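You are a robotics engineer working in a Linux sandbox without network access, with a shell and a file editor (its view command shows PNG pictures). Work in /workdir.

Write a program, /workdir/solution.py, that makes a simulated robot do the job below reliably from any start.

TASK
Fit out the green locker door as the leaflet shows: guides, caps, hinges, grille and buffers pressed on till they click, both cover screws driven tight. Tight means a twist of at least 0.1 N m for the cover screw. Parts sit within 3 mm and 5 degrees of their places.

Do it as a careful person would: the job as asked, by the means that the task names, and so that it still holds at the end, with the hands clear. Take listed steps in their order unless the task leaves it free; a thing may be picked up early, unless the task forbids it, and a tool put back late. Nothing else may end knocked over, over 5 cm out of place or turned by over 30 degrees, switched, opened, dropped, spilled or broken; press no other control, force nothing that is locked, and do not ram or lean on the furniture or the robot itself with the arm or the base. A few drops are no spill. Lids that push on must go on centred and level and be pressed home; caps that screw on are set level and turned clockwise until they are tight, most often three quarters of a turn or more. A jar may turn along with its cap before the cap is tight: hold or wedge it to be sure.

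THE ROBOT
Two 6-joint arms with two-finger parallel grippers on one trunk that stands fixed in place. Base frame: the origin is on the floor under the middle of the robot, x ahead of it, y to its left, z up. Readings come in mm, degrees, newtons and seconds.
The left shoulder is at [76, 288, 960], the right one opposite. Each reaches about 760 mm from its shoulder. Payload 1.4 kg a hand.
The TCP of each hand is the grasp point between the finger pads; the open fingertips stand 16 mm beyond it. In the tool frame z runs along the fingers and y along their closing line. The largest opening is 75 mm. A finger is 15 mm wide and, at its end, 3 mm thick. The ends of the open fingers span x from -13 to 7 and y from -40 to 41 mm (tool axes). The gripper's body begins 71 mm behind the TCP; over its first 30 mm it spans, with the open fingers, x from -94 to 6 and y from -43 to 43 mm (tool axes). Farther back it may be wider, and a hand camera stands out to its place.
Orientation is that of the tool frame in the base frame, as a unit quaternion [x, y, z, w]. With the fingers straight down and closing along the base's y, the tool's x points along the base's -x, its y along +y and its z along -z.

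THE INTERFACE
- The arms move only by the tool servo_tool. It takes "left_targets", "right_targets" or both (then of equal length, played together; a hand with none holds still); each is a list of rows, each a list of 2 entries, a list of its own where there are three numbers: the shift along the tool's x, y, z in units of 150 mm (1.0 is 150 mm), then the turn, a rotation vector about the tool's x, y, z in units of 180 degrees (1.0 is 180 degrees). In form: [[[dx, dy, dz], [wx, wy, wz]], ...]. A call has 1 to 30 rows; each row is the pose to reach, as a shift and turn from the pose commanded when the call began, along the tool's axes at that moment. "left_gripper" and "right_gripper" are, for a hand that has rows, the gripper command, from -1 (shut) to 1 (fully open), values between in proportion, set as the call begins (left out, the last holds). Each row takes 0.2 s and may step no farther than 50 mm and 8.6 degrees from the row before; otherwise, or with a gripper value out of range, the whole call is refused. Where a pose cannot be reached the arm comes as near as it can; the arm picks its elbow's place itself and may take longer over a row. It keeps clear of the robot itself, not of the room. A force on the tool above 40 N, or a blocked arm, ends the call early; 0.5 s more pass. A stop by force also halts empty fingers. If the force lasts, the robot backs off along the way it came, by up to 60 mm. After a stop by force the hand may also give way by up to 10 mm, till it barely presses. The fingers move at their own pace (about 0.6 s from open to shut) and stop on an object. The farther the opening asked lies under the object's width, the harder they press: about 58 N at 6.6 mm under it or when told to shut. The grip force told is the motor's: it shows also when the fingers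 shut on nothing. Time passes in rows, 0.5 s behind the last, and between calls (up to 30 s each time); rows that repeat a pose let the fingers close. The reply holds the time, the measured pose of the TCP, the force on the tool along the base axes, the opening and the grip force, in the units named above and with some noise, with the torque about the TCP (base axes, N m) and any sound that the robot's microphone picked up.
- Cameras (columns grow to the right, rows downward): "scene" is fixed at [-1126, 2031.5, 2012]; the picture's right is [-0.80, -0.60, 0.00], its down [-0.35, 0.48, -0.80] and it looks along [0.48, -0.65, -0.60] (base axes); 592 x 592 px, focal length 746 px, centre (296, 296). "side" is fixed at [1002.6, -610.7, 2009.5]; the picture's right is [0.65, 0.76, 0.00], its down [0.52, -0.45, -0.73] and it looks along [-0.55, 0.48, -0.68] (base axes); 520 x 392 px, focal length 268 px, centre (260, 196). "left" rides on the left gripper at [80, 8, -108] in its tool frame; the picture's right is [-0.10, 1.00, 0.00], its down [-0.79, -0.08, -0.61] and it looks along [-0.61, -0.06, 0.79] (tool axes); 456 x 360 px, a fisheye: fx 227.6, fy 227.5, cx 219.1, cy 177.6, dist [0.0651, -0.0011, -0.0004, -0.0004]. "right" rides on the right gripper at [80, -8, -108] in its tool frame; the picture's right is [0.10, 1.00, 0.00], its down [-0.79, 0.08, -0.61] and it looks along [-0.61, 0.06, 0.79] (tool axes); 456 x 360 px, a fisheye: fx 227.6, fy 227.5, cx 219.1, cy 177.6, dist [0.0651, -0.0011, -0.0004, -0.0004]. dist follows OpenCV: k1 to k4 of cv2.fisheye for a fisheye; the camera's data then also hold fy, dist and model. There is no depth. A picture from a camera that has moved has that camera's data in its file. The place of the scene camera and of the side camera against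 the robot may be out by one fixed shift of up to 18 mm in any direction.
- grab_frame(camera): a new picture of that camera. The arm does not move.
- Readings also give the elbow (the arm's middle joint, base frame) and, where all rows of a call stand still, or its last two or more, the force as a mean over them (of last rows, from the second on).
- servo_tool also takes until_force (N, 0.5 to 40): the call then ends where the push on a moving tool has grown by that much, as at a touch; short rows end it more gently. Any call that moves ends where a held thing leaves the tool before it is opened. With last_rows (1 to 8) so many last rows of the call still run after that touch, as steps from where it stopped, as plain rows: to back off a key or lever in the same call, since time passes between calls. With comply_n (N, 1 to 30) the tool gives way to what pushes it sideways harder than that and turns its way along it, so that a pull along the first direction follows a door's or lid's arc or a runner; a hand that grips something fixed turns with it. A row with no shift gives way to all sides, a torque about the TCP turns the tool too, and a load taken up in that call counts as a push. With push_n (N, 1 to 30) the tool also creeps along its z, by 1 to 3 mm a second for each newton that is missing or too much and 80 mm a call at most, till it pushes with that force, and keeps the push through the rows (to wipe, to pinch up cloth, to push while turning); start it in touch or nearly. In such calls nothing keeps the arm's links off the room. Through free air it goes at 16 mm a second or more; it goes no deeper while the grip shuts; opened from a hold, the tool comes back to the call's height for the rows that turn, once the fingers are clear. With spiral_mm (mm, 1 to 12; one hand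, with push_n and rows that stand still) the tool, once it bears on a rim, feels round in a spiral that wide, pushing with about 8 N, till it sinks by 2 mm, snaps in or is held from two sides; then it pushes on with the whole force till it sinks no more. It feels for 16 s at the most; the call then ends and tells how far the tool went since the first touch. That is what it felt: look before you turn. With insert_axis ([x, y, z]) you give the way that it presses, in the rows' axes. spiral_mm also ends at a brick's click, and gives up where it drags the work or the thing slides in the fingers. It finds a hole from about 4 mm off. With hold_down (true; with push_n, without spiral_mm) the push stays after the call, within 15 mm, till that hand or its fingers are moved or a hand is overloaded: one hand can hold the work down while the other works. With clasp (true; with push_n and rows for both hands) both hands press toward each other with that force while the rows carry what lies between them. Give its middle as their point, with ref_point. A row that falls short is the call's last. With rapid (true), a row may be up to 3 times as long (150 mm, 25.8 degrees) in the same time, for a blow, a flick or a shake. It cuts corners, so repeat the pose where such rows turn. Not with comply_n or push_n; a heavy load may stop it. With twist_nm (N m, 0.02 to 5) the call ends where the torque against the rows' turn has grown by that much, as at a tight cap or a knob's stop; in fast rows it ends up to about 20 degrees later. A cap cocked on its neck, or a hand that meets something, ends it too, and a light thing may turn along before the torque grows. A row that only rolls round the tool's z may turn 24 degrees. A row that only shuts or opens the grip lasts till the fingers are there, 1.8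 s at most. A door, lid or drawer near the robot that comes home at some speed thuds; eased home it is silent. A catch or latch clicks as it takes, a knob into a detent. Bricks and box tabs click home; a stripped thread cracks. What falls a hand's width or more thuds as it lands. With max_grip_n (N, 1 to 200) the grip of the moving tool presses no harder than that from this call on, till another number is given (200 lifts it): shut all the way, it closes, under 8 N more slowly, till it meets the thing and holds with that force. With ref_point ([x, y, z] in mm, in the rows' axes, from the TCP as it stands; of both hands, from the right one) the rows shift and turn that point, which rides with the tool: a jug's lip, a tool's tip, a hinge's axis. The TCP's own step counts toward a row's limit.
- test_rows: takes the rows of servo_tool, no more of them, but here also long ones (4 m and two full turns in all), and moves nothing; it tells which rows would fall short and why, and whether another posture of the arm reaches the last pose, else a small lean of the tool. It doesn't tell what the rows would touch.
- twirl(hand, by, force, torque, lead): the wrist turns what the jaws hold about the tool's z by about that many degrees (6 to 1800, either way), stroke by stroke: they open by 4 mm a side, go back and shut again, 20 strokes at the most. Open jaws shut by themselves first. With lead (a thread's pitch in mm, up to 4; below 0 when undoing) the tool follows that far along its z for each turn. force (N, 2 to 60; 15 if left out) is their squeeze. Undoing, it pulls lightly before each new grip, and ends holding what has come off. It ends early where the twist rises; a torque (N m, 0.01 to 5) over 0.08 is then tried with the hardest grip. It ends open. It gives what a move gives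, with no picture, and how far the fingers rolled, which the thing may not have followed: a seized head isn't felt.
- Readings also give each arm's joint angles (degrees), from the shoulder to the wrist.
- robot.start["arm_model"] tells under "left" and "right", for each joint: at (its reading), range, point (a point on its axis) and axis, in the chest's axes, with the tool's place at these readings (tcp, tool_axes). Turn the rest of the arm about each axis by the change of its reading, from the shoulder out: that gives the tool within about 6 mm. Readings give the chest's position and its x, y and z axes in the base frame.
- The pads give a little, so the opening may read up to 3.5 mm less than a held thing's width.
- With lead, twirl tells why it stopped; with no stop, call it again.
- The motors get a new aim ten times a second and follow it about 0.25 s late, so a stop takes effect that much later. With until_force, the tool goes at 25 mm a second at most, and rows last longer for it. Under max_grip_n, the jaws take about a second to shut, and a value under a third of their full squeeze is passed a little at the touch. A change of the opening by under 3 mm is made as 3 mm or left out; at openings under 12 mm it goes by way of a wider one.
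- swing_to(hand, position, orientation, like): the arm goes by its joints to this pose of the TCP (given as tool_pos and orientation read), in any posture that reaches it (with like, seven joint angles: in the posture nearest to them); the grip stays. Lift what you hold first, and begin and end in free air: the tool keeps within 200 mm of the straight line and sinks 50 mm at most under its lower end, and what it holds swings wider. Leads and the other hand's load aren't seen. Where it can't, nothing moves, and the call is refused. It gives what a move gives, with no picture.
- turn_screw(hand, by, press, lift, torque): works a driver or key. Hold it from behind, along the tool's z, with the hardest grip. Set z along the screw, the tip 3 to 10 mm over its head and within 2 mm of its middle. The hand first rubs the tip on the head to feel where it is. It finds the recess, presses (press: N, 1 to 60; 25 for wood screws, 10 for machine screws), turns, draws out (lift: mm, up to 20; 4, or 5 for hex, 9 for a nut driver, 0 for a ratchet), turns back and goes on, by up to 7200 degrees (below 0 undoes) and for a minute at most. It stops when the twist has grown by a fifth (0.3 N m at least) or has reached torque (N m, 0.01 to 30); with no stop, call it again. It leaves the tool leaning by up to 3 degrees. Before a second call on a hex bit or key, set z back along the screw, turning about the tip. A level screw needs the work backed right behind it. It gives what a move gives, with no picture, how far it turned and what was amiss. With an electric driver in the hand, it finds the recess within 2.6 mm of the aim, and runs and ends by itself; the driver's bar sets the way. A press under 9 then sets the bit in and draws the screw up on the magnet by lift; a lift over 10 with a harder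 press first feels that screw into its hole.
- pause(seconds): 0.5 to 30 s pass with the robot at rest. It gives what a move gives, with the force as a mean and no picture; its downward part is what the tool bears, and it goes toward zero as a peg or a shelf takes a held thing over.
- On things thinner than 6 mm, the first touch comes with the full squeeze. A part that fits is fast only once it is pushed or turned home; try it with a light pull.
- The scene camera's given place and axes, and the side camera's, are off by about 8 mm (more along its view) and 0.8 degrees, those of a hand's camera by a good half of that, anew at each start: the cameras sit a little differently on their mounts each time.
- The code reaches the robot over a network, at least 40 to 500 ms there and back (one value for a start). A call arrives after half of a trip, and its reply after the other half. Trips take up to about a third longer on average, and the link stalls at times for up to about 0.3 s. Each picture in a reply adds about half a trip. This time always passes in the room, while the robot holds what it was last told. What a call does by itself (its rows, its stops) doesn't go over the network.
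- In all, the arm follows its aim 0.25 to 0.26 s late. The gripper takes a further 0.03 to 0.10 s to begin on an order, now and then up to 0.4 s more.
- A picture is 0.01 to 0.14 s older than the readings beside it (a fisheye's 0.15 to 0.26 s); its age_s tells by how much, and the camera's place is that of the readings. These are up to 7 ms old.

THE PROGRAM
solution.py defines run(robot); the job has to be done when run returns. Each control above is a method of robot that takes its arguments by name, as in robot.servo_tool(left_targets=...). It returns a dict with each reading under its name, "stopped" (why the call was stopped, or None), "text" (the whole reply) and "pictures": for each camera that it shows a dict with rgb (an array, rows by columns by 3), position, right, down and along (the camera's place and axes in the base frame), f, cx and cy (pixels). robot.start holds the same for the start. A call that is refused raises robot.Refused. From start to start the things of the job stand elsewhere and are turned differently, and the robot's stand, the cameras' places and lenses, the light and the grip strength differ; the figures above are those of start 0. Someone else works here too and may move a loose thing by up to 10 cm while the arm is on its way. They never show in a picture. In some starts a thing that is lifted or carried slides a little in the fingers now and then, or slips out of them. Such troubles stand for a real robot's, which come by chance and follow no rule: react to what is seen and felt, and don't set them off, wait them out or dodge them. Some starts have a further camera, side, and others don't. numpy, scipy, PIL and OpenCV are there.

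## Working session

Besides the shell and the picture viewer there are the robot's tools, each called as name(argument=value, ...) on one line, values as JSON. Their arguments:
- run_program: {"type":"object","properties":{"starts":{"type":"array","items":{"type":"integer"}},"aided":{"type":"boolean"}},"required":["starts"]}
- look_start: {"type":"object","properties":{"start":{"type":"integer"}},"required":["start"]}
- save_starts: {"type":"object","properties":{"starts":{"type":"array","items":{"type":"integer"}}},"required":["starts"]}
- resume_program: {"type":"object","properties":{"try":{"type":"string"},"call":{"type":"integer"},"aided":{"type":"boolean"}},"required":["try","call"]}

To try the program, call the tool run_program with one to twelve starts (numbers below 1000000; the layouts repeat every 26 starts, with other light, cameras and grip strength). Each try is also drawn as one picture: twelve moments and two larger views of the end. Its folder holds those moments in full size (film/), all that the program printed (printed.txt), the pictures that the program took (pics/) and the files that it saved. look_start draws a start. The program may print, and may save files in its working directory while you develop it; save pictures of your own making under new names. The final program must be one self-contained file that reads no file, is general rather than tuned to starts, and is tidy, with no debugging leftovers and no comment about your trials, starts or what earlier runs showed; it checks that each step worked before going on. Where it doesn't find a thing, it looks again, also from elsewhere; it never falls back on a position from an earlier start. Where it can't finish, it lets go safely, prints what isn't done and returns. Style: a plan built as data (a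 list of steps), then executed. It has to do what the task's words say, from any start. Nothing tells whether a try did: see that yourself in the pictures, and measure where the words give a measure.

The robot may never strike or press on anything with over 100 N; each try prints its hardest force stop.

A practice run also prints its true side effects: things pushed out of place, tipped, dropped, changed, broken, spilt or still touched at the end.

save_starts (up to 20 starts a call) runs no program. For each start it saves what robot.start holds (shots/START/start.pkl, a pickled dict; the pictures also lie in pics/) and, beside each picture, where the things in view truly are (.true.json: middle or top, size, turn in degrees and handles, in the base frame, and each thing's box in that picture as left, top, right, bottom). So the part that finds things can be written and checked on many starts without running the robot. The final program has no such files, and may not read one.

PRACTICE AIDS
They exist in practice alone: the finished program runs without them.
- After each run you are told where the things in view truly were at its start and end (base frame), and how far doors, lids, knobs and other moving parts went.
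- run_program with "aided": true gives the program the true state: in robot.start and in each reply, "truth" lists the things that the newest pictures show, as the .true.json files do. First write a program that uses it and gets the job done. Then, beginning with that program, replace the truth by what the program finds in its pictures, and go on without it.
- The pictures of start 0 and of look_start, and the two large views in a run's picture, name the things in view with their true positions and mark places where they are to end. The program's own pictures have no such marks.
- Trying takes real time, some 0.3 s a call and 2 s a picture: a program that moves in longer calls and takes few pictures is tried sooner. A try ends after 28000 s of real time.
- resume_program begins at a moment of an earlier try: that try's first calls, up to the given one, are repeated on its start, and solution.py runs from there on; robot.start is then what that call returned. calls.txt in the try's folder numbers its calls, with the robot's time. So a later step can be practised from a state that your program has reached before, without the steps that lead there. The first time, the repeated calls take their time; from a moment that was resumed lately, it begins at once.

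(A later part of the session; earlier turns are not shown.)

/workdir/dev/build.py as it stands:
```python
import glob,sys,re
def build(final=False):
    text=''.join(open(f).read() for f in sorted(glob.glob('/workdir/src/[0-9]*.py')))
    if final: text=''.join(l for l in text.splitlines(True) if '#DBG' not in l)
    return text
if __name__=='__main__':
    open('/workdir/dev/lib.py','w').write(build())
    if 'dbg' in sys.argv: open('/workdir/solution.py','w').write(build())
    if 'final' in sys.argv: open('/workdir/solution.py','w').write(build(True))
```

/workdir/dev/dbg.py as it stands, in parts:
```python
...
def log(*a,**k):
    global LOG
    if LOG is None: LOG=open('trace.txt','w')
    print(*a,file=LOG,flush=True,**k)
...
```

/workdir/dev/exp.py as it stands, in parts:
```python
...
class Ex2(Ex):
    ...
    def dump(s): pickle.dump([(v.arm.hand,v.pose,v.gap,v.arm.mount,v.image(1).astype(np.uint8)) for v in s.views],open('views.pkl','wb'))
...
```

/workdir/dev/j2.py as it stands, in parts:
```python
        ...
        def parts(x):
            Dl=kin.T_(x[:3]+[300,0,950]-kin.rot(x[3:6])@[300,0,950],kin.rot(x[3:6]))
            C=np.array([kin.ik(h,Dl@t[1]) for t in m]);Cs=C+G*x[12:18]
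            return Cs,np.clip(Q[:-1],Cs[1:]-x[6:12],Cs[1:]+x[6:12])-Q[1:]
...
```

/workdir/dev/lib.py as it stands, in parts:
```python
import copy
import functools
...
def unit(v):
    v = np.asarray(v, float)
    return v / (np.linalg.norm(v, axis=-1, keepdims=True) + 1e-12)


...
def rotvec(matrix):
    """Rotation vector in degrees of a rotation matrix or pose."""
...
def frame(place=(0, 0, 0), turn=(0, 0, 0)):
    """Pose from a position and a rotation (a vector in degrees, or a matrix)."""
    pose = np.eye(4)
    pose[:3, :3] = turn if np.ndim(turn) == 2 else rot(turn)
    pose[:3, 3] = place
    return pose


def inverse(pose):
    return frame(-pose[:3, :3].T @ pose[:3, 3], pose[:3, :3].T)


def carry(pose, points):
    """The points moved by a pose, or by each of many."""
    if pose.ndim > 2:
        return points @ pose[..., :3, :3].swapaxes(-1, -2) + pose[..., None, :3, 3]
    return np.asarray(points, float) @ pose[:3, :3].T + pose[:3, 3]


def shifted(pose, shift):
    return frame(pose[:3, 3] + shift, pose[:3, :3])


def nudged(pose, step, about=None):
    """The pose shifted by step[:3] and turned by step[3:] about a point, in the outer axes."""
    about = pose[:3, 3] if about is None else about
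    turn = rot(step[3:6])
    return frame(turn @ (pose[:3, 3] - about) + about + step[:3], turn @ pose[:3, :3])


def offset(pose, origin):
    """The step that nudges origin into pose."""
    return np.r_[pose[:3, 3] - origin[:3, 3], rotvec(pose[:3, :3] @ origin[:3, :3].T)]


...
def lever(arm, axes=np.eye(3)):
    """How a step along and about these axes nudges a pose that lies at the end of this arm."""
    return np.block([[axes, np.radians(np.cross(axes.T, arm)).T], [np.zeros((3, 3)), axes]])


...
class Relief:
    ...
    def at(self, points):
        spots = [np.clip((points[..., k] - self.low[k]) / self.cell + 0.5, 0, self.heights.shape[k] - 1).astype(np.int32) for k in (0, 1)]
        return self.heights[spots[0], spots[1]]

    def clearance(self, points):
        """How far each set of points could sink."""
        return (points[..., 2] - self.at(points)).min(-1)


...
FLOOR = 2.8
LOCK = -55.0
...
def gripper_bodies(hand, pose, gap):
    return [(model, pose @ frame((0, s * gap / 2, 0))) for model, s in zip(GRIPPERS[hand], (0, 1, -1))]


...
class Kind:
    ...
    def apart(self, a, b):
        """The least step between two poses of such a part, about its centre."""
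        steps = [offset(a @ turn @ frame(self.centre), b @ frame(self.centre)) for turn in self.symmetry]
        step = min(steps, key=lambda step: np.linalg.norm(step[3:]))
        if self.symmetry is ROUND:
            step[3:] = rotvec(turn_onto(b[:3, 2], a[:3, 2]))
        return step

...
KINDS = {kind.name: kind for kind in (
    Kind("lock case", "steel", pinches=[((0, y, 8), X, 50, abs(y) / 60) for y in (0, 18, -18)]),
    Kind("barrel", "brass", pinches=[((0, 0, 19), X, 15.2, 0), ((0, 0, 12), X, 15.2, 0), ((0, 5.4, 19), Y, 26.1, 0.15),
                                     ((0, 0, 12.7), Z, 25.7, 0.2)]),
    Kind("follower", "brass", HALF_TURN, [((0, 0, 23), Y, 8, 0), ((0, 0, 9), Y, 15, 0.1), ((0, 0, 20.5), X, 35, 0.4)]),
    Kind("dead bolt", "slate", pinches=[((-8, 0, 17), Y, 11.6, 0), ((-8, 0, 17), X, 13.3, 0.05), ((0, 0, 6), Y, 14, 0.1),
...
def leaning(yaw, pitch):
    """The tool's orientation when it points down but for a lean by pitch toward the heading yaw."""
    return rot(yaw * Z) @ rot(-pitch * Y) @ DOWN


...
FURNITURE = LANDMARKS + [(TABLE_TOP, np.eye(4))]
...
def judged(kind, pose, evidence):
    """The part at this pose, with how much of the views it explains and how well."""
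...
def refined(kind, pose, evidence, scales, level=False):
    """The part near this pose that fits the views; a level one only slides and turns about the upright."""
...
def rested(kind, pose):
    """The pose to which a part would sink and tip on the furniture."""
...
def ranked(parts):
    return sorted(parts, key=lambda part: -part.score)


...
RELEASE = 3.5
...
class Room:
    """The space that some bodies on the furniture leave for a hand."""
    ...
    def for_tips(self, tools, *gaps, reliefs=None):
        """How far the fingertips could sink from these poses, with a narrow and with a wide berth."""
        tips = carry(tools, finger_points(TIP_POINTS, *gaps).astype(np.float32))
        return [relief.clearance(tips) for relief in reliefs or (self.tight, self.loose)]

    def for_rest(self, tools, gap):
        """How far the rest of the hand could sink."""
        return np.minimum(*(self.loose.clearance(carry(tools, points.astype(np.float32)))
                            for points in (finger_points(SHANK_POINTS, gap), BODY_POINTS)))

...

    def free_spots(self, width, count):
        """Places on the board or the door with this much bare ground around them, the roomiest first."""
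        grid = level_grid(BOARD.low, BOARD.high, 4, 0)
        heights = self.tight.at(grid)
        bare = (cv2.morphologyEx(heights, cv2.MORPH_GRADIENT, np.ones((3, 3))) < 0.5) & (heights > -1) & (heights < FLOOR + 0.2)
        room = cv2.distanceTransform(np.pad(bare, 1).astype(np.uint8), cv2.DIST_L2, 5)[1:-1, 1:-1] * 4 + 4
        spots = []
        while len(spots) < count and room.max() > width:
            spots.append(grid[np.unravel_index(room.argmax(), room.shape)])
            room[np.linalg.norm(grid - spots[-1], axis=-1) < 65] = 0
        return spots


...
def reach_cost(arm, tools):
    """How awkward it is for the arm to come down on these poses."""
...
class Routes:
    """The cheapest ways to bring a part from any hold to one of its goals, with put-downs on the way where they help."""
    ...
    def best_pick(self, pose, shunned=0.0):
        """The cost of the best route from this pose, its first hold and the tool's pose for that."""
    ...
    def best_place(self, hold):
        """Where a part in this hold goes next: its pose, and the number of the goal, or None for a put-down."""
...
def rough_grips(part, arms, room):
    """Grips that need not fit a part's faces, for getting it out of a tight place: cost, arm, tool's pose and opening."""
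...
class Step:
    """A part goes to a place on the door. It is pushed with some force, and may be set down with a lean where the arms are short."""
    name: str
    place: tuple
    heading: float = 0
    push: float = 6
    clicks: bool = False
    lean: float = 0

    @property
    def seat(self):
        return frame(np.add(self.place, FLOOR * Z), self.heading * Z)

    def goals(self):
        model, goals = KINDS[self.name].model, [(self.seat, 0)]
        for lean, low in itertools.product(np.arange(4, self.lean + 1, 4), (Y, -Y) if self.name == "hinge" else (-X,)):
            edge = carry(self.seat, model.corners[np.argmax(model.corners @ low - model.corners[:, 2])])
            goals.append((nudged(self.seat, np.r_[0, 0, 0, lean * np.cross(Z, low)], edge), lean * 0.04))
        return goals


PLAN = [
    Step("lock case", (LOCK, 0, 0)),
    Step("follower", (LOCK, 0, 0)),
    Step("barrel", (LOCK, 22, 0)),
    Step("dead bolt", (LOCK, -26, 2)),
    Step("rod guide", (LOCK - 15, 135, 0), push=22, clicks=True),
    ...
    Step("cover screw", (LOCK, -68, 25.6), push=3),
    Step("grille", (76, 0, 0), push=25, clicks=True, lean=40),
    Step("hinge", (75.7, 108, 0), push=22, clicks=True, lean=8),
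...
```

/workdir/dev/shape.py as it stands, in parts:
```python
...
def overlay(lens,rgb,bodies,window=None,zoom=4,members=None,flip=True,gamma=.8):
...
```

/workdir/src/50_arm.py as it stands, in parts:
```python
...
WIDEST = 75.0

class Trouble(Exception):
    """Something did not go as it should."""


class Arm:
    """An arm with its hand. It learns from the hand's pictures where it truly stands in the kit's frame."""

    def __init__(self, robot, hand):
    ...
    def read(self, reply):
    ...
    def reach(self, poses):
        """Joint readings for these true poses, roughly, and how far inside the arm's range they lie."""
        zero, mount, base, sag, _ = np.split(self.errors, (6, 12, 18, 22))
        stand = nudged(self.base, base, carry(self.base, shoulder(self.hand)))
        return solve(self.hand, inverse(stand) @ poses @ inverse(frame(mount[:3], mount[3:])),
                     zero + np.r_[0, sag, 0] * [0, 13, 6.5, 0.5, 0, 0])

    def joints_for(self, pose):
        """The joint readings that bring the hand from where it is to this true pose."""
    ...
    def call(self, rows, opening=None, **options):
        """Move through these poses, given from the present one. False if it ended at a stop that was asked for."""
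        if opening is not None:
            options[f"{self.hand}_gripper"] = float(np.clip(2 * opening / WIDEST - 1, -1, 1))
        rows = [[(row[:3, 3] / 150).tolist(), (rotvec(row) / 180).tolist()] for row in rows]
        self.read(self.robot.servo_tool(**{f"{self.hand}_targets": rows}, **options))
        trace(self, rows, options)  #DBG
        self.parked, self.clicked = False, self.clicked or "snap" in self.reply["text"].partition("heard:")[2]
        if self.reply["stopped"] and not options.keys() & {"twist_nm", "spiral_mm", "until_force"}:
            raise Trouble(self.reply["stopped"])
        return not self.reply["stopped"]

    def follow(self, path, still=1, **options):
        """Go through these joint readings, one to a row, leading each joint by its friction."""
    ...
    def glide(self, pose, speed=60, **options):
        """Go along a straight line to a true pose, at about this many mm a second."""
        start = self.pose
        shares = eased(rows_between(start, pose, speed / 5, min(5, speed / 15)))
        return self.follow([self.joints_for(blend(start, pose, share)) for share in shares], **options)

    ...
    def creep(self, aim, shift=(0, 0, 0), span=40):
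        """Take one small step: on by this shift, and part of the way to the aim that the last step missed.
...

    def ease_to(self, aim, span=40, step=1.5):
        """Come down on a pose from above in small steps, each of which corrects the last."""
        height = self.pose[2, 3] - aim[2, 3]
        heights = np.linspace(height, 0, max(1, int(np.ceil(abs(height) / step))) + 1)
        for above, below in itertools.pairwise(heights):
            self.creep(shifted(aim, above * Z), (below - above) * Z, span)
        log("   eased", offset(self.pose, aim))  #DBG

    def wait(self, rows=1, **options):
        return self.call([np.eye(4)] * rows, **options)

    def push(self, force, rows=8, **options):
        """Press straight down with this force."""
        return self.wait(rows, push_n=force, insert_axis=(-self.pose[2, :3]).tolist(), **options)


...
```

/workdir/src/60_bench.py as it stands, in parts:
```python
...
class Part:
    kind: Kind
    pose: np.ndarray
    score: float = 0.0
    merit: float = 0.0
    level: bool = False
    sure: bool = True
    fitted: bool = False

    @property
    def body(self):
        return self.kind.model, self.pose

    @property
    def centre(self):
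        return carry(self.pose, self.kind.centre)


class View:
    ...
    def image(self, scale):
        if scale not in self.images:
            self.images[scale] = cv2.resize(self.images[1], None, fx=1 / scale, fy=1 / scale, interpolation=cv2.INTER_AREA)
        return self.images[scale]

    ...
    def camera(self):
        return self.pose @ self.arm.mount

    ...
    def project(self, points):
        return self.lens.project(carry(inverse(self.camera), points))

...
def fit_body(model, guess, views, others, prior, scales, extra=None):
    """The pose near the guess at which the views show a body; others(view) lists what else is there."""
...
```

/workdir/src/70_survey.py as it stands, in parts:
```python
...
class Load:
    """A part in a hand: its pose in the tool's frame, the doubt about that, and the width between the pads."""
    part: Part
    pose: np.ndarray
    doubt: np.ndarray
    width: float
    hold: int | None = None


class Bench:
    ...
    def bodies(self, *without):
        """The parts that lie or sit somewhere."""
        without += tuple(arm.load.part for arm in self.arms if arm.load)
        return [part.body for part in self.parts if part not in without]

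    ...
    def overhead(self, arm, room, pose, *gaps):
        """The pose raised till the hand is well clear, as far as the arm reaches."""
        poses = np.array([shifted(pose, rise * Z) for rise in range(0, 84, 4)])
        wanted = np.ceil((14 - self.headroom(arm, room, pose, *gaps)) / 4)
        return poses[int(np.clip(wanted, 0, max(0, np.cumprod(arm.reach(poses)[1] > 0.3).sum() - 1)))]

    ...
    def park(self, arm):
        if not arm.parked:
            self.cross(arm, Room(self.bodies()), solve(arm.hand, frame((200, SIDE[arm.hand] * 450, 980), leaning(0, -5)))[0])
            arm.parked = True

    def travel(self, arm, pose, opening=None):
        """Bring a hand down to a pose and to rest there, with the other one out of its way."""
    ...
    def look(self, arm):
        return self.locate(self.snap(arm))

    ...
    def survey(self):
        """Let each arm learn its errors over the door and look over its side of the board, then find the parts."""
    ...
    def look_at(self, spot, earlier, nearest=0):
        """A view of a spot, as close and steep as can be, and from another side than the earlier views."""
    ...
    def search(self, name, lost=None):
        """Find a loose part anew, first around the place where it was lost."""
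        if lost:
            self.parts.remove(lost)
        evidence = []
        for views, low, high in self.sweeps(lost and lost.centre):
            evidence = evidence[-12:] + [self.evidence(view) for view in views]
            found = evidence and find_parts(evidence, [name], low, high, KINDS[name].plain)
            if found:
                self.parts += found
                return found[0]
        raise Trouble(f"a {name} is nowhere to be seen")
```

```bash
cd /workdir; python - <<'EOF'
p='src/50_arm.py';s=open(p).read()
s=s.replace('''class Trouble(Exception):
    """Something did not go as it should."""
''','''class Trouble(Exception):
    """The job cannot go on."""


class Mishap(Trouble):
    """A move did not go as it should, and may be tried again."""
''')
s=s.replace('''        self.read(self.robot.servo_tool(**{f"{self.hand}_targets": rows}, **options))
''','''        try:
            self.read(self.robot.servo_tool(**{f"{self.hand}_targets": rows}, **options))
        except self.robot.Refused as refusal:
            raise Mishap(str(refusal)) from refusal
''')
s=s.replace('raise Trouble(self.reply["stopped"])','raise Mishap(self.reply["stopped"])')
s=s.replace('''    def ease_to(self, aim, span=40, step=1.5):
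        """Come down on a pose from above in small steps, each of which corrects the last."""
        height = self.pose[2, 3] - aim[2, 3]
        heights = np.linspace(height, 0, max(1, int(np.ceil(abs(height) / step))) + 1)
        for above, below in itertools.pairwise(heights):
            self.creep(shifted(aim, above * Z), (below - above) * Z, span)
''','''    def ease_to(self, aim, span=40, up=Z):
        """Come down on a pose from above in small steps, each of which corrects the last."""
        height = offset(self.pose, aim)[:3] @ up
        for above, below in itertools.pairwise(np.linspace(height, 0, int(abs(height) / 1.6) + 2)):
            self.creep(shifted(aim, above * up), (below - above) * up, span)
''')
s=s.replace('''    def push(self, force, rows=8, **options):
        """Press straight down with this force."""
        return self.wait(rows, push_n=force, insert_axis=(-self.pose[2, :3]).tolist(), **options)
''','''    def downward(self, force):
        """The options that make a move press straight down with this force."""
        return {"push_n": float(force), "insert_axis": (-self.pose[2, :3]).tolist()}

    def push(self, force, rows=8, **options):
        return self.wait(rows, **self.downward(force), **options)
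''')
open(p,'w').write(s)
p='src/66_routes.py';s=open(p).read()
s=s.replace('''    def free_spots(''','''    def opening(self, tool, width):
        """The widest of some openings around this width for which the fingertips have room."""
        openings = [min(width + 2 * slack, WIDEST) for slack in (8, 6, RELEASE)]
        room = [min(self.for_tips(tool, width, (width + each) / 2, each)[0], self.for_rest(tool, each), 1) for each in openings]
        return next(each for each, clear in zip(openings, room) if clear >= room[-1] - 0.3)

    def free_spots(''')
open(p,'w').write(s)
p='src/70_survey.py';s=open(p).read()
s=s.replace('''        if lost:
            self.parts.remove(lost)
        evidence = []
''','''        self.parts, evidence = [part for part in self.parts if part is not lost], []
''')
open(p,'w').write(s)
p='src/60_bench.py';s=open(p).read()
s=s.replace('''    sure: bool = True
''','''    sure: bool = True
    seen_close: bool = False
''')
open(p,'w').write(s)
p='src/70_survey.py';s=open(p).read()
s=s.replace('''                self.parts += found
                return found[0]''','''                self.parts += found
                found[0].seen_close = True
                return found[0]''')
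open(p,'w').write(s)
EOF
cat > src/74_handling.py <<'EOF'


# ---------------------------------------------------------------- handling parts

HOVER = 28.0
SLIDE = np.diag([5, 0.8, 5, 3, 15, 3.0]) ** 2


def upward(tool):
    """The way up that keeps the pads in their planes."""
    return unit(Z - tool[:3, 1] * tool[2, 1])


def within(step, shift, turn):
    return np.linalg.norm(step[:3]) < shift and np.linalg.norm(step[3:]) < turn


class Handler(Bench):
    """Takes parts up, carries them and lays them down."""

    def recheck(self, arm, part):
        """Look at a part from where the hand is, and make sure that it lies as it was thought to."""
        evidence = [self.evidence(self.look(arm), part)]
        seen = refined(part.kind, part.pose, evidence, (2, 2, 1, 1), part.level, 0.3)
        twins = [] if part.seen_close else [refined(part.kind, pose, evidence, (2, 1, 1), False, 0.3) for pose in part.kind.twins(seen.pose)]
        part.sure = (seen.merit > 0.7 * part.kind.plain and within(part.kind.apart(seen.pose, part.pose), 4, 8)
                     and all(twin.score < 1.05 * seen.score for twin in twins))
        log("  recheck", part.sure, seen.info, part.kind.apart(seen.pose, part.pose), *[twin.info for twin in twins])  #DBG
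        show(self, evidence[0].view, seen, "re")  #DBG
        if not part.sure:
            raise Mishap(f"the {part.kind.name} does not lie as it did")
        part.pose = seen.pose

    def take(self, arm, part, tool, width, hold=None):
        """Come down on a part, shut the fingers on it and lift it. Without a planned hold, any width will do."""
        room, grip, up = Room(self.bodies(part)), inverse(part.pose) @ tool, upward(tool)
        opening = width + 6 if hold is None else room.opening(tool, width)
        self.travel(arm, shifted(tool, HOVER * up), opening)
        self.recheck(arm, part)
        tool = part.pose @ grip
        arm.glide(shifted(tool, 6 * up), 40)
        arm.ease_to(tool, up=up)
        if room.for_tips(tool, width, reliefs=[room.exact])[0] < 1.5:
            arm.push(1.5, 4)
        arm.wait(4, opening=0)
        if arm.gap < 2.5 or (hold is not None and abs(arm.gap + 0.8 - width) > 3):
            part.sure = False
            self.withdraw(arm, opening)
            raise Mishap(f"the fingers missed the {part.kind.name}")
        miss, axes = inverse(tool) @ arm.pose, arm.pose[:3, :3]
        doubt = np.diag([0, 0, 0, 1.5, 3, 1.5]) ** 2
        doubt[:3, :3] = axes.T @ np.diag([1.3, 1.3, 0.6]) ** 2 @ axes * np.outer((1, 0.4, 1), (1, 0.4, 1))
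        arm.load = Load(part, inverse(grip @ frame(miss[:3, 3] * (1, 0, 1), rotvec(miss) * Y)), doubt, arm.gap + 0.8, hold)
        part.fitted = False
        arm.glide(shifted(arm.pose, HOVER * Z), 40, still=0)

    def withdraw(self, arm, opening):
        arm.wait(3, opening=opening)
        arm.load = None
        arm.glide(shifted(arm.pose, HOVER * upward(arm.pose)), 40, still=3)

    def release(self, arm):
        arm.load.part.pose = arm.pose @ arm.load.pose
        self.withdraw(arm, Room(self.bodies()).opening(arm.pose, arm.load.width))

    def find_load(self, view):
        """Find how the part sits in the fingers; it may have slid. False if the picture does not show that."""
        load, evidence = view.arm.load, self.evidence(view)
        kind, guess = load.part.kind, view.pose @ load.pose
        spread = lever(carry(guess, kind.model.middle) - carry(view.pose, 7 * Z), view.pose[:3, :3])
        steady, slid = (judged(kind, fit_body(kind.model, guess, [view], lambda _: evidence.bodies, spread @ doubt @ spread.T, scales)[0], [evidence])
                        for doubt, scales in ((load.doubt, (2, 2, 1, 1)), (SLIDE, (8, 4, 4, 2, 2, 1, 1))))
        best = slid if slid.score > 1.15 * steady.score + 3 else steady
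        log("  inhand", best is slid, steady.info, offset(steady.pose, guess), slid.info, offset(slid.pose, guess))  #DBG
        show(self, view, best, "in")  #DBG
        if best.merit > 0.3:
            load.pose = inverse(view.pose) @ best.pose
        return best.merit > 0.3

    def can_reach(self, arm, room, pose):
        """Whether the hand can bring its load to this pose, as it holds it now."""
        tool, width = pose @ inverse(arm.load.pose), arm.load.width
        return arm.reach(tool)[1] > -0.5 and room.for_tips(tool, width, reliefs=[room.close])[0] > -2 and room.for_rest(tool, width) > -1

    def hover(self, arm, room, pose, height):
        """Hold the load this high over a pose and look at both. The route is dropped if the load sits badly for it."""
        self.travel(arm, shifted(pose, height * Z) @ inverse(arm.load.pose))
        self.check_grip(arm)
        view = self.look(arm)
        if not (self.find_load(view) and self.can_reach(arm, room, pose)) and arm.load.hold is not None:
            arm.load.hold = None
            raise Mishap(f"the {arm.load.part.kind.name} sits badly in the fingers")
        return view

    def check_grip(self, arm):
        if arm.gap < 1.5:
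            part, part.pose, part.sure = arm.load.part, arm.pose @ arm.load.pose, False
            arm.load = None
            raise Mishap(f"the {part.kind.name} slipped out")

    def resting_place(self, arm, room):
        """A pose on free ground in which the hand can leave its load, however it holds it."""
        load, kind = arm.load, arm.load.part.kind
        floors = np.array([(rest @ turn)[2, :3] for rest, steadiness in kind.rests for turn in kind.symmetry if steadiness > -1])
        width, offers = min(kind.model.radius, np.median(kind.model.high - kind.model.low) / 2 + 12), []
        spots = room.free_spots(width, 14) or room.free_spots(width / 2, 14)
        for lean in range(-35, 46, 5):
            poses = np.array([frame(turn=leaning(heading, lean)) @ load.pose for heading in range(-150, 151, 15)])
            poses[:, :3, 3] -= carry(poses, kind.centre[None])[:, 0]
            poses = np.concatenate([frame(spot) @ poses for spot in spots])
            points = carry(poses, kind.skin[::3])
            poses[:, 2, 3] -= room.exact.clearance(points)
            tools = poses @ inverse(load.pose)
            drops = np.maximum(0, 0.5 - room.for_tips(tools, load.width, load.width + 2 * RELEASE)[0])
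            tools[:, 2, 3] += drops
            tilt = np.degrees(np.arccos(np.clip(floors @ poses[0, 2, :3], -1, 1).max()))
            costs = (reach_cost(arm, tools) + room.cost(tools, load.width) + np.ptp(room.loose.at(points), axis=1)
                     + drops / 3 + tilt / 25 + abs(lean - 5) / 100 + np.linalg.norm(tools[:, :2, 3] - (-100, 0), axis=1) / 1000)
            offers.append((costs.min(), tools[costs.argmin()] @ load.pose))
        cost, pose = min(offers, key=first)
        if np.isinf(cost):
            raise Trouble(f"there is no room to lay the {kind.name} down")
        return pose

    def lay_down(self, arm, room, pose):
        """Leave the load on the ground at about this pose."""
        part = arm.load.part
        self.hover(arm, room, pose, 12 - min(0, room.exact.clearance(carry(pose, part.kind.skin))))
        tool = pose @ inverse(arm.load.pose)
        sink = min(room.exact.clearance(carry(pose, part.kind.skin)), room.for_tips(tool, arm.load.width, reliefs=[room.exact])[0])
        arm.glide(shifted(tool, (2.5 - sink) * Z), 30)
        arm.push(2, 7)
        self.release(arm)
        part.pose, part.level = rested(part.kind, part.pose), True

    def back_off(self):
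        """After a mishap, note what has been lost and rise from whatever was touched."""
        for arm in self.arms:
            with contextlib.suppress(Mishap):
                if not arm.parked:
                    if arm.load:
                        arm.wait(3)
                        self.check_grip(arm)
                    arm.glide(self.overhead(arm, Room(self.bodies()), arm.pose, arm.gap), 40)
EOF
sed -i 's/^import copy$/import contextlib\nimport copy/' src/10_geometry.py
cat > src/76_fitting.py <<'EOF'


# ---------------------------------------------------------------- fitting parts

MOVES = 18
# Where fingertips may press on a part, and how far apart.
PRESS_POINTS = {"grille": ((0, 0, 16.2), 26), "hinge": ((1, 0, 2.5), 6), "stiffener": ((0, 0, 15.7), 14)}
COVER_TOP = FLOOR + 33.6
TWIST = 0.17


class Fitter(Handler):
    """Carries out the steps of the job."""

    def choose(self, step):
        """The loose part that is easiest to bring to the step's place, with its routes."""
        loose = [part for part in self.parts if part.kind.name == step.name and not part.fitted] or [self.search(step.name)]
        offers = [(part, Routes(part.kind, step.goals(), self.arms, Room(self.bodies(part)))) for part in loose]
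        return min(offers, key=lambda offer: offer[1].best_pick(offer[0].pose)[0])

    def fit(self, step):
        """Bring a part to its place with as many moves as that takes, and see that it sits there."""
        part, routes = self.choose(step)
        shunned, presses = np.zeros(routes.size), 0
        for _ in range(MOVES):
            holder = next((arm for arm in self.arms if arm.load), None)
            try:
                if holder:
                    self.deliver(holder, step, routes)
                elif not part.sure:
                    part = self.search(step.name, part)
                elif step.name in PRESS_POINTS and within(part.kind.apart(part.pose, step.seat), 14, 20) and presses < 3:
                    presses += 1
                    self.press(part, step)
                else:
                    presses = 0
                    self.fetch(part, routes, shunned)
            except Mishap as mishap:
                log("  MISHAP", mishap)  #DBG
                self.back_off()
            if part.fitted:
                return
        raise Trouble(f"the {step.name} does not go home")

    def fetch(self, part, routes, shunned):
        """Take a part in the hold that its best route starts with, or else in any way that gets it out."""
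        cost, hold, tool = routes.best_pick(part.pose, shunned)
        log(" fetch %.1f" % cost, part.centre, describe(routes, hold, tool))  #DBG
        if np.isfinite(cost):
            arm, grip = divmod(hold, len(routes.grips.poses))
            shunned[np.abs(np.arange(routes.size) - hold) < 3] += 0.25
            return self.take(self.arms[arm], part, tool, routes.grips.widths[grip], hold)
        grips = rough_grips(part, self.arms, routes.room)
        log(" rough", [round(each[0], 1) for each in grips[:3]])  #DBG
        if not grips:
            raise Trouble(f"no hand can take the {part.kind.name}")
        _, arm, tool, gap = grips[np.random.default_rng(int(self.arms[0].reply["time_s"])).integers(min(3, len(grips)))]
        self.take(arm, part, tool, gap - 6)

    def deliver(self, arm, step, routes):
        """Bring the load to its place, or lay it down where it can be taken in a better way."""
        pose, goal = (None, None) if arm.load.hold is None else routes.best_place(arm.load.hold)
        log(" deliver", goal, None if pose is None else pose[:3, 3])  #DBG
        if goal is None:
            self.lay_down(arm, routes.room, self.resting_place(arm, routes.room) if pose is None else pose)
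        else:
            self.insert(arm, step, routes.room, pose, goal > 0)

    def insert(self, arm, step, room, seat, leans):
        """Lower the load into its seat, feeling for it if need be, press it home and let go. A leaning one is only set down."""
        part, load = arm.load.part, arm.load
        entry, span = -room.tight.clearance(carry(seat, part.kind.filling)), np.clip(part.kind.model.radius, 25, 120)
        view = self.hover(arm, room, seat, entry + 11)
        if step.name == "latch rod":
            seat = self.pin_seat(view, seat)
        tool = seat @ inverse(load.pose)
        arm.ease_to(shifted(tool, (entry + 0.5) * Z), span)
        arm.clicked, load.tries = False, load.tries + 1

        def height():
            log("  height", offset(arm.pose @ load.pose, seat), "of %.1f" % entry)  #DBG
            return (arm.pose @ load.pose @ inverse(seat) @ np.r_[carry(seat, part.kind.centre), 1])[2] - carry(seat, part.kind.centre)[2]

        arm.push(min(step.push, 5), 10)
        if not leans:
            if height() > 1.5 and not arm.clicked:
                arm.push(max(step.push, 8), 10, spiral_mm=4)
            for force in (step.push, 30):
                if step.clicks and not arm.clicked and height() < entry - 2.5:
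                    arm.push(force)
        arm.push(1, 5)
        if height() > 3 and not (leans or arm.clicked):
            load.hold = load.hold if load.tries < 2 else None
            arm.glide(shifted(arm.pose, 12 * Z), 30)
            raise Mishap(f"the {step.name} did not find its seat")
        self.release(arm)
        self.inspect(arm, part, step)

    def pin_seat(self, view, seat):
        """The seat of a latch rod, moved to where the follower's pin is seen."""
        follower = next(part for part in self.parts if part.kind.name == "follower")
        others = FURNITURE + self.bodies(follower) + [(view.arm.load.part.kind.model, view.pose @ view.arm.load.pose)]
        follower.pose = fit_body(follower.kind.model, follower.pose, [view], lambda _: others,
                                 np.array([0.4, 0.4, 0.2, 0.2, 0.2, 4]), (2, 2, 1, 1))[0]
        shifts = (carry(follower.pose, [(15, 0, 0), (-15, 0, 0)]) - seat[:3, 3]) * (0.5, 1, 0)
        log("  pin", min(shifts, key=np.linalg.norm), rotvec(follower.pose))  #DBG
        return shifted(seat, min(shifts, key=np.linalg.norm))

    def inspect(self, arm, part, step):
        """Look at a part that has been let go at its place, and note whether it sits there."""
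        kind, views = part.kind, [self.look(arm)]
        seat = min((step.seat @ turn for turn in kind.symmetry), key=lambda pose: np.linalg.norm(offset(pose, part.pose)[3:]))
        for _ in range(3):
            evidence = [self.evidence(view, part) for view in views]
            home = refined(kind, seat, evidence, (2, 1, 1), False, 0.12)
            free = ranked(refined(kind, pose, evidence, (4, 2, 2, 1, 1), False, 0.6) for pose in (shifted(seat, 4 * Z), part.pose))[0]
            miss = kind.apart(home.pose, seat)
            sits = home.merit > 0.3 and within(miss, 2, 3.5) and (free.score < 1.15 * home.score + 3 or within(kind.apart(free.pose, seat), 2, 3.5))
            log("  inspect", sits, arm.clicked, home.info, miss, free.info, kind.apart(free.pose, seat))  #DBG
            show(self, views[-1], home if sits else free, "ok" if sits else "bad")  #DBG
            if sits or len(views) > 2:
                break
            views += self.look_at(carry(seat, kind.centre), views)
        part.pose, part.level = home.pose if sits else free.pose, False
        part.sure, part.fitted = sits or free.merit > 0.5, sits and (arm.clicked or not step.clicks)

    def press(self, part, step):
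        """Slide a part that lies on its seat into line with the fingertips, and press it home."""
        point, opening = PRESS_POINTS[step.name]
        room, offers = Room(self.bodies()), []
        for arm, heading, lean in itertools.product(self.arms, range(-90, 91, 15), range(0, 50, 5)):
            turn = leaning(heading, lean)
            tool = frame(carry(part.pose, point) - turn @ (6.3 * (lean > 0), 0, 16.7), turn)
            if room.for_tips(tool, opening, reliefs=[room.close])[0] > -3 and room.for_rest(tool, opening) > 6:
                offers.append((reach_cost(arm, tool[None])[0] + lean / 100 + abs(heading) / 150, arm, tool))
        cost, arm, tool = min(offers, key=first, default=(np.inf, None, None))
        if np.isinf(cost):
            raise Mishap(f"no fingertip reaches the {step.name}")
        grip = inverse(part.pose) @ tool
        self.travel(arm, shifted(tool, 14 * Z), opening)
        part.pose = refined(part.kind, part.pose, [self.evidence(self.look(arm), part)], (2, 1, 1), False, 0.15).pose
        arm.ease_to(shifted(part.pose @ grip, 2 * Z))
        arm.clicked, miss = False, part.kind.apart(step.seat, part.pose)
        log("  press", miss)  #DBG
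        arm.push(4)
        if not within(miss * (1, 1, 0, 0, 0, 1), 0.6, 0.8):
            arm.glide(nudged(arm.pose, miss * (1.2, 1.2, 0, 0, 0, 1), part.centre), 5, **arm.downward(5))
        arm.push(step.push, 10, spiral_mm=3)
        if step.clicks and not arm.clicked:
            arm.push(30)
        arm.push(1, 5)
        arm.glide(shifted(arm.pose, HOVER * Z), 40, still=3)
        self.inspect(arm, part, step)

    def stroke(self, place):
        """The arm and its poses for the longest clockwise stroke with the fingertips on a screw's head."""
        headings, offers = np.arange(150, -151, -7.5), []
        for arm, lean in itertools.product(self.arms, range(0, 36, 5)):
            pad = leaning(0, lean) @ np.array([(0.4 + min(lean, 15) / 5, 0, 15), (6.3, 0, 16.7)]).T
            tool = frame((-pad[0, 0], 0, COVER_TOP + 1.4 - pad[2, 1]), leaning(0, lean))
            tools = np.array([frame(np.multiply(place, (1, 1, 0)), heading * Z) @ tool for heading in headings])
            runs = [list(run) for fine, run in itertools.groupby(range(len(tools)), (arm.reach(tools)[1] > 4).__getitem__) if fine]
            for run in runs:
                spare = max(0, len(run) - 25) // 2
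                offers.append((min(len(run), 25) - lean * 0.4, arm, tools[run[spare:len(run) - spare]]))
        if not offers:
            raise Trouble("no hand reaches a cover screw")
        return max(offers, key=first)[1:]

    def drive(self, step):
        """Turn a screw in between the fingertips, stroke by stroke, till two strokes in a row meet the twist."""
        screw = min(self.parts, key=lambda part: np.linalg.norm(part.pose[:3, 3] - step.seat[:3, 3]))
        arm, tools = self.stroke(step.place)
        self.travel(arm, shifted(tools[0], 16 * Z), 22)
        self.look(arm)
        turned, stops = 0, 0
        while stops < 2:
            if turned > 4000:
                raise Trouble("a cover screw does not get tight")
            arm.ease_to(tools[0])
            arm.wait(3, opening=0)
            if not 6 < arm.gap < 13:
                self.withdraw(arm, 22)
                raise Trouble("a cover screw is out of its hole")
            start = arm.pose
            free = arm.follow([arm.joints_for(tool) for tool in tools[1:]], twist_nm=TWIST)
            done = int(np.argmin([np.linalg.norm(offset(tool, arm.pose)[3:]) for tool in tools]))
            turned, stops = turned + max(7.5 * done, 30), 0 if free else 1 + stops * (done < 5)
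            log("  stroke", turned, stops, offset(arm.pose, tools[done]))  #DBG
            arm.wait(3, opening=22)
            if stops < 2:
                arm.follow([arm.joints_for(shifted(tool, 2.5 * Z)) for tool in tools[done::-1]], still=3)
                if turned % 900 < 7.5 * len(tools):
                    self.look(arm)
        self.withdraw(arm, 22)
        evidence = [self.evidence(self.look(arm), screw)]
        down = shifted(step.seat, -6 * Z)
        heads = [judged(screw.kind, shifted(down, height * Z), evidence) for height in (0, 2, 4, 6)]
        log("  heads", *[head.info for head in heads])  #DBG
        show(self, evidence[0].view, heads[0], "screw")  #DBG
        screw.pose = down
EOF
python - <<'EOF'
p='/workdir/src/70_survey.py';s=open(p).read()
s=s.replace("    hold: int | None = None\n","    hold: int | None = None\n    tries: int = 0\n")
open(p,'w').write(s)
p='/workdir/src/80_plan.py';s=open(p).read()
s=s.replace("    lean: float = 0\n","    lean: float = 0\n    action: str = \"fit\"\n")
s=s.replace('''    Step("grille"''','''    Step("cover screw", (LOCK, 68, 25.6), action="drive"),
    Step("cover screw", (LOCK, -68, 25.6), action="drive"),
    Step("grille"''')
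s+='''

def run(robot):
    fitter, left = Fitter(robot), list(PLAN)
    try:
        fitter.survey()
        while left:
            getattr(fitter, left[0].action)(left[0])
            left.pop(0)
    except Trouble as trouble:
        print(f"Stopped: {trouble}. Not done:", ", ".join(f"{step.action} {step.name}" for step in left))
    fitter.finish()
'''
open(p,'w').write(s)
p='/workdir/src/76_fitting.py';s=open(p).read()
s+='''
    def finish(self):
        """Lay down what is still held, and take the hands away."""
        for arm in self.arms:
            with contextlib.suppress(Trouble):
                if arm.load:
                    room, arm.load.hold = Room(self.bodies()), None
                    self.lay_down(arm, room, self.resting_place(arm, room))
        for arm in self.arms:
            with contextlib.suppress(Trouble):
                self.park(arm)
'''
open(p,'w').write(s)
EOF
cat > src/99_debug.py <<'EOF'
import sys; sys.path.insert(0, '/workdir/dev')  #DBG
from dbg import trace, log, show, describe  #DBG
EOF
cat >> dev/dbg.py <<'EOF'
N=[0]
def show(bench,view,part,tag):
    import cv2,lib,os
    from shape import overlay
    os.makedirs('o',exist_ok=True);N[0]+=1
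    eye=lib.inverse(view.camera);c=view.project(part.centre);h=max(28,min(150,part.kind.model.radius*1.3*228/np.linalg.norm(view.camera[:3,3]-part.centre)))
    B=[part.body]+lib.FURNITURE+lib.gripper_bodies(view.arm.hand,view.pose,view.gap)+[p.body for p in bench.parts if p.fitted and p.kind is not part.kind]
    im=overlay(view.lens,view.image(1),[(m,eye@T) for m,T in B],(c-h,c+h),max(1,int(round(130/h))),[0,1],gamma=.9)
    cv2.putText(im,'%d %s'%(N[0],tag),(2,12),0,.45,(0,255,255),1)
    cv2.imwrite('o/%03d%s.png'%(N[0],tag),im);log('   pic',N[0],'call',getattr(bench.robot,'n',0))
def describe(R,hold,tool):
    if hold is None: return ''
    G=len(R.grips.poses);g=hold%G
    return '%s p%d pad%d pitch%d sl%d'%('lr'[hold//G],R.grips.pinches[g],g//72%6,np.degrees(np.arctan2(-tool[2,0],-tool[2,2])),np.degrees(np.arcsin(tool[2,1])))
class Counted:
    def __init__(s,robot,n=0): s.r=robot;s.n=n;s.start=robot.start;s.Refused=robot.Refused;s.truth={}
    def __getattr__(s,k):
        f=getattr(s.r,k)
        def g(**kw):
            r=f(**kw);s.n+=1;return r
        return g
def kind_named(n):
    import lib;return lib.KINDS[n]
def save(f,name,k):
    import pickle,copyreg,lib
    copyreg.pickle(lib.Kind,lambda k:(kind_named,(k.name,)))
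    R=f.robot;T=[a.lens.tables for a in f.arms];f.robot=None
    for a in f.arms: a.robot=None;a.lens.tables={}
    pickle.dump((f,k,R.n),open(name,'wb'));f.robot=R
    for a,t in zip(f.arms,T): a.robot=R;a.lens.tables=t
def dev_run(robot,steps=None,resume=None,goon=True):
    import lib,pickle,traceback
    if resume:
        f,k0,n=pickle.load(open(resume,'rb'));f.robot=R=Counted(robot,n)
        for a in f.arms: a.robot=R;a.read(robot.start)
    else:
        R=Counted(robot);f=lib.Fitter(R);k0=0;f.survey()
        log('# surveyed',len(f.parts),'real %.0f cpu %.0f'%(time.time()-T0,time.process_time()))
    bad=[]
    for k,st in enumerate(lib.PLAN):
        if k<k0 or (steps is not None and k not in steps): continue
        save(f,'state%02d.pkl'%k,k);log('# %d %s %s call %d real %.0f cpu %.0f'%(k,st.action,st.name,R.n,time.time()-T0,time.process_time()))
        try: getattr(f,st.action)(st)
        except Exception as e:
            log('# FAILED',traceback.format_exc() if not isinstance(e,lib.Trouble) else e);bad.append('%d %s'%(k,e))
            try: f.finish()
            except Exception: log(traceback.format_exc())
            if not goon or len(bad)>3: break
    f.finish();save(f,'state99.pkl',99);log('# end real %.0f cpu %.0f'%(time.time()-T0,time.process_time()));print('failed:',bad)
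EOF
cat > solution.py <<'EOF'
import sys; sys.path.insert(0,'/workdir/dev')
import lib,dbg
def run(robot): dbg.dev_run(robot,range(0,6))
EOF
cd dev; python build.py; python -c "import lib"; python -m pyflakes lib.py 2>&1 | head
```

```text
python3.13: No module named pyflakes
```

```bash
cd /workdir; python - <<'EOF'
p='src/76_fitting.py';s=open(p).read()
s=s.replace("return (arm.pose @ load.pose @ inverse(seat) @ np.r_[carry(seat, part.kind.centre), 1])[2] - carry(seat, part.kind.centre)[2]","return carry(arm.pose @ load.pose - seat, part.kind.centre)[2]")
open(p,'w').write(s)
EOF
cd dev; python build.py
```

```text
(no output)
```

run_program(starts=[9,12])

```text
start 9: the program ran to its end; ended at 880 s after 407 calls; force stops 0; side effects: none; picture: runs/023_start9/film.png
truly, at the start (base frame, mm): lock case middle [345.0, 225.0, 757.0], turned -90.0 degrees; latch follower middle [420.0, 205.0, 766.0], turned -90.0 degrees; profile barrel middle [490.0, 205.0, 765.0], turned -90.0 degrees; dead bolt middle [652.0, 257.0, 747.0], turned -4.0 degrees; flat latch rod middle [490.0, 325.0, 766.0], turned 0.0 degrees; flat latch rod middle [490.0, 375.0, 766.0], turned 0.0 degrees; green lock cover middle [390.0, -355.0, 768.0], turned 0.0 degrees; door stiffener middle [323.0, -20.0, 760.0], turned -90.0 degrees; rod guide middle [578.0, 420.0, 754.0], turned 113.0 degrees; door buffer middle [600.0, -245.0, 759.0], turned 110.0 degrees; clip-on hinge middle [443.0, -230.0, 765.0], turned -15.0 degrees; cover screw middle [315.0, -285.0, 756.0], turned 149.0 degrees; rod guide middle [469.0, 287.0, 760.0], turned -122.0 degrees; push cap middle [547.0, -301.0, 761.0], turned -173.0 degrees; door buffer middle [621.0, -177.0, 759.0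], turned 29.0 degrees; clip-on hinge middle [529.0, -358.0, 765.0], turned 62.0 degrees
truly, at the end (base frame, mm): lock case middle [430.0, -21.0, 760.0], turned -91.0 degrees; latch follower middle [431.0, -21.0, 769.0], turned 89.0 degrees; profile barrel middle [431.0, 6.0, 768.0], turned -90.0 degrees; dead bolt middle [429.0, -46.0, 771.0], turned -91.0 degrees; flat latch rod middle [490.0, 325.0, 766.0], turned 0.0 degrees; flat latch rod middle [490.0, 375.0, 766.0], turned 0.0 degrees; green lock cover middle [390.0, -355.0, 768.0], turned 0.0 degrees; door stiffener middle [323.0, -20.0, 760.0], turned -90.0 degrees; rod guide middle [445.0, -156.0, 768.0], turned 89.0 degrees; push cap middle [693.0, -69.0, 748.0], turned -135.0 degrees; door buffer middle [601.0, -244.0, 759.0], turned 64.0 degrees; clip-on hinge middle [443.0, -230.0, 765.0], turned -15.0 degrees; cover screw middle [315.0, -284.0, 756.0], turned 101.0 degrees; rod guide middle [415.0, 114.0, 768.0], turned 90.0 degrees; push cap middle [547.0, -301.0, 761.0], turned -173.0 degrees; door buffer middle [622.0, -176.0, 759.0], turned 50.0 degrees
failed: []

start 12: the program ran to its end; ended at 809 s after 413 calls; force stops 0; side effects: none; picture: runs/023_start12/film.png
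truly, at the start (base frame, mm): lock case middle [380.0, 399.0, 757.0], turned 20.0 degrees; latch follower middle [420.0, 205.0, 766.0], turned -90.0 degrees; profile barrel middle [340.0, 193.0, 765.0], turned 94.0 degrees; dead bolt middle [527.0, 187.0, 764.0], turned 168.0 degrees; flat latch rod middle [490.0, 325.0, 766.0], turned 0.0 degrees; flat latch rod middle [490.0, 375.0, 766.0], turned 0.0 degrees; green lock cover middle [390.0, -355.0, 768.0], turned 0.0 degrees; door stiffener middle [323.0, -20.0, 760.0], turned -90.0 degrees; rod guide middle [372.0, 243.0, 760.0], turned -106.0 degrees; push cap middle [624.0, 28.0, 761.0], turned 30.0 degrees; door buffer middle [662.0, -199.0, 747.0], turned 123.0 degrees; clip-on hinge middle [398.0, -243.0, 765.0], turned -107.0 degrees; cover screw middle [268.0, -21.0, 744.0], turned -56.0 degrees; rod guide middle [463.0, 243.0, 760.0], turned -158.0 degrees; push cap middle [563.0, -255.0, 761.0], turned -168.0 degrees; door buffer middle [605.0, -262.0, 759.0], turned 85.0 degrees
truly, at the end (base frame, mm): lock case middle [431.0, -21.0, 760.0], turned -90.0 degrees; latch follower middle [431.0, -21.0, 769.0], turned -93.0 degrees; profile barrel middle [501.0, 65.0, 768.0], turned -135.0 degrees; dead bolt middle [429.0, -46.0, 771.0], turned -91.0 degrees; flat latch rod middle [491.0, 325.0, 766.0], turned 0.0 degrees; flat latch rod middle [491.0, 373.0, 766.0], turned 1.0 degrees; green lock cover middle [390.0, -355.0, 768.0], turned 0.0 degrees; door stiffener middle [315.0, -71.0, 760.0], turned -90.0 degrees; rod guide middle [415.0, 114.0, 768.0], turned 92.0 degrees; push cap middle [624.0, 28.0, 761.0], turned 30.0 degrees; door buffer middle [662.0, -199.0, 747.0], turned 123.0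 degrees; clip-on hinge middle [398.0, -243.0, 765.0], turned -107.0 degrees; cover screw middle [268.0, -21.0, 744.0], turned -56.0 degrees; rod guide middle [446.0, -156.0, 768.0], turned 91.0 degrees; push cap middle [563.0, -255.0, 761.0], turned -168.0 degrees; door buffer middle [604.0, -260.0, 759.0], turned 107.0 degrees
failed: ['2 a barrel is nowhere to be seen']
```

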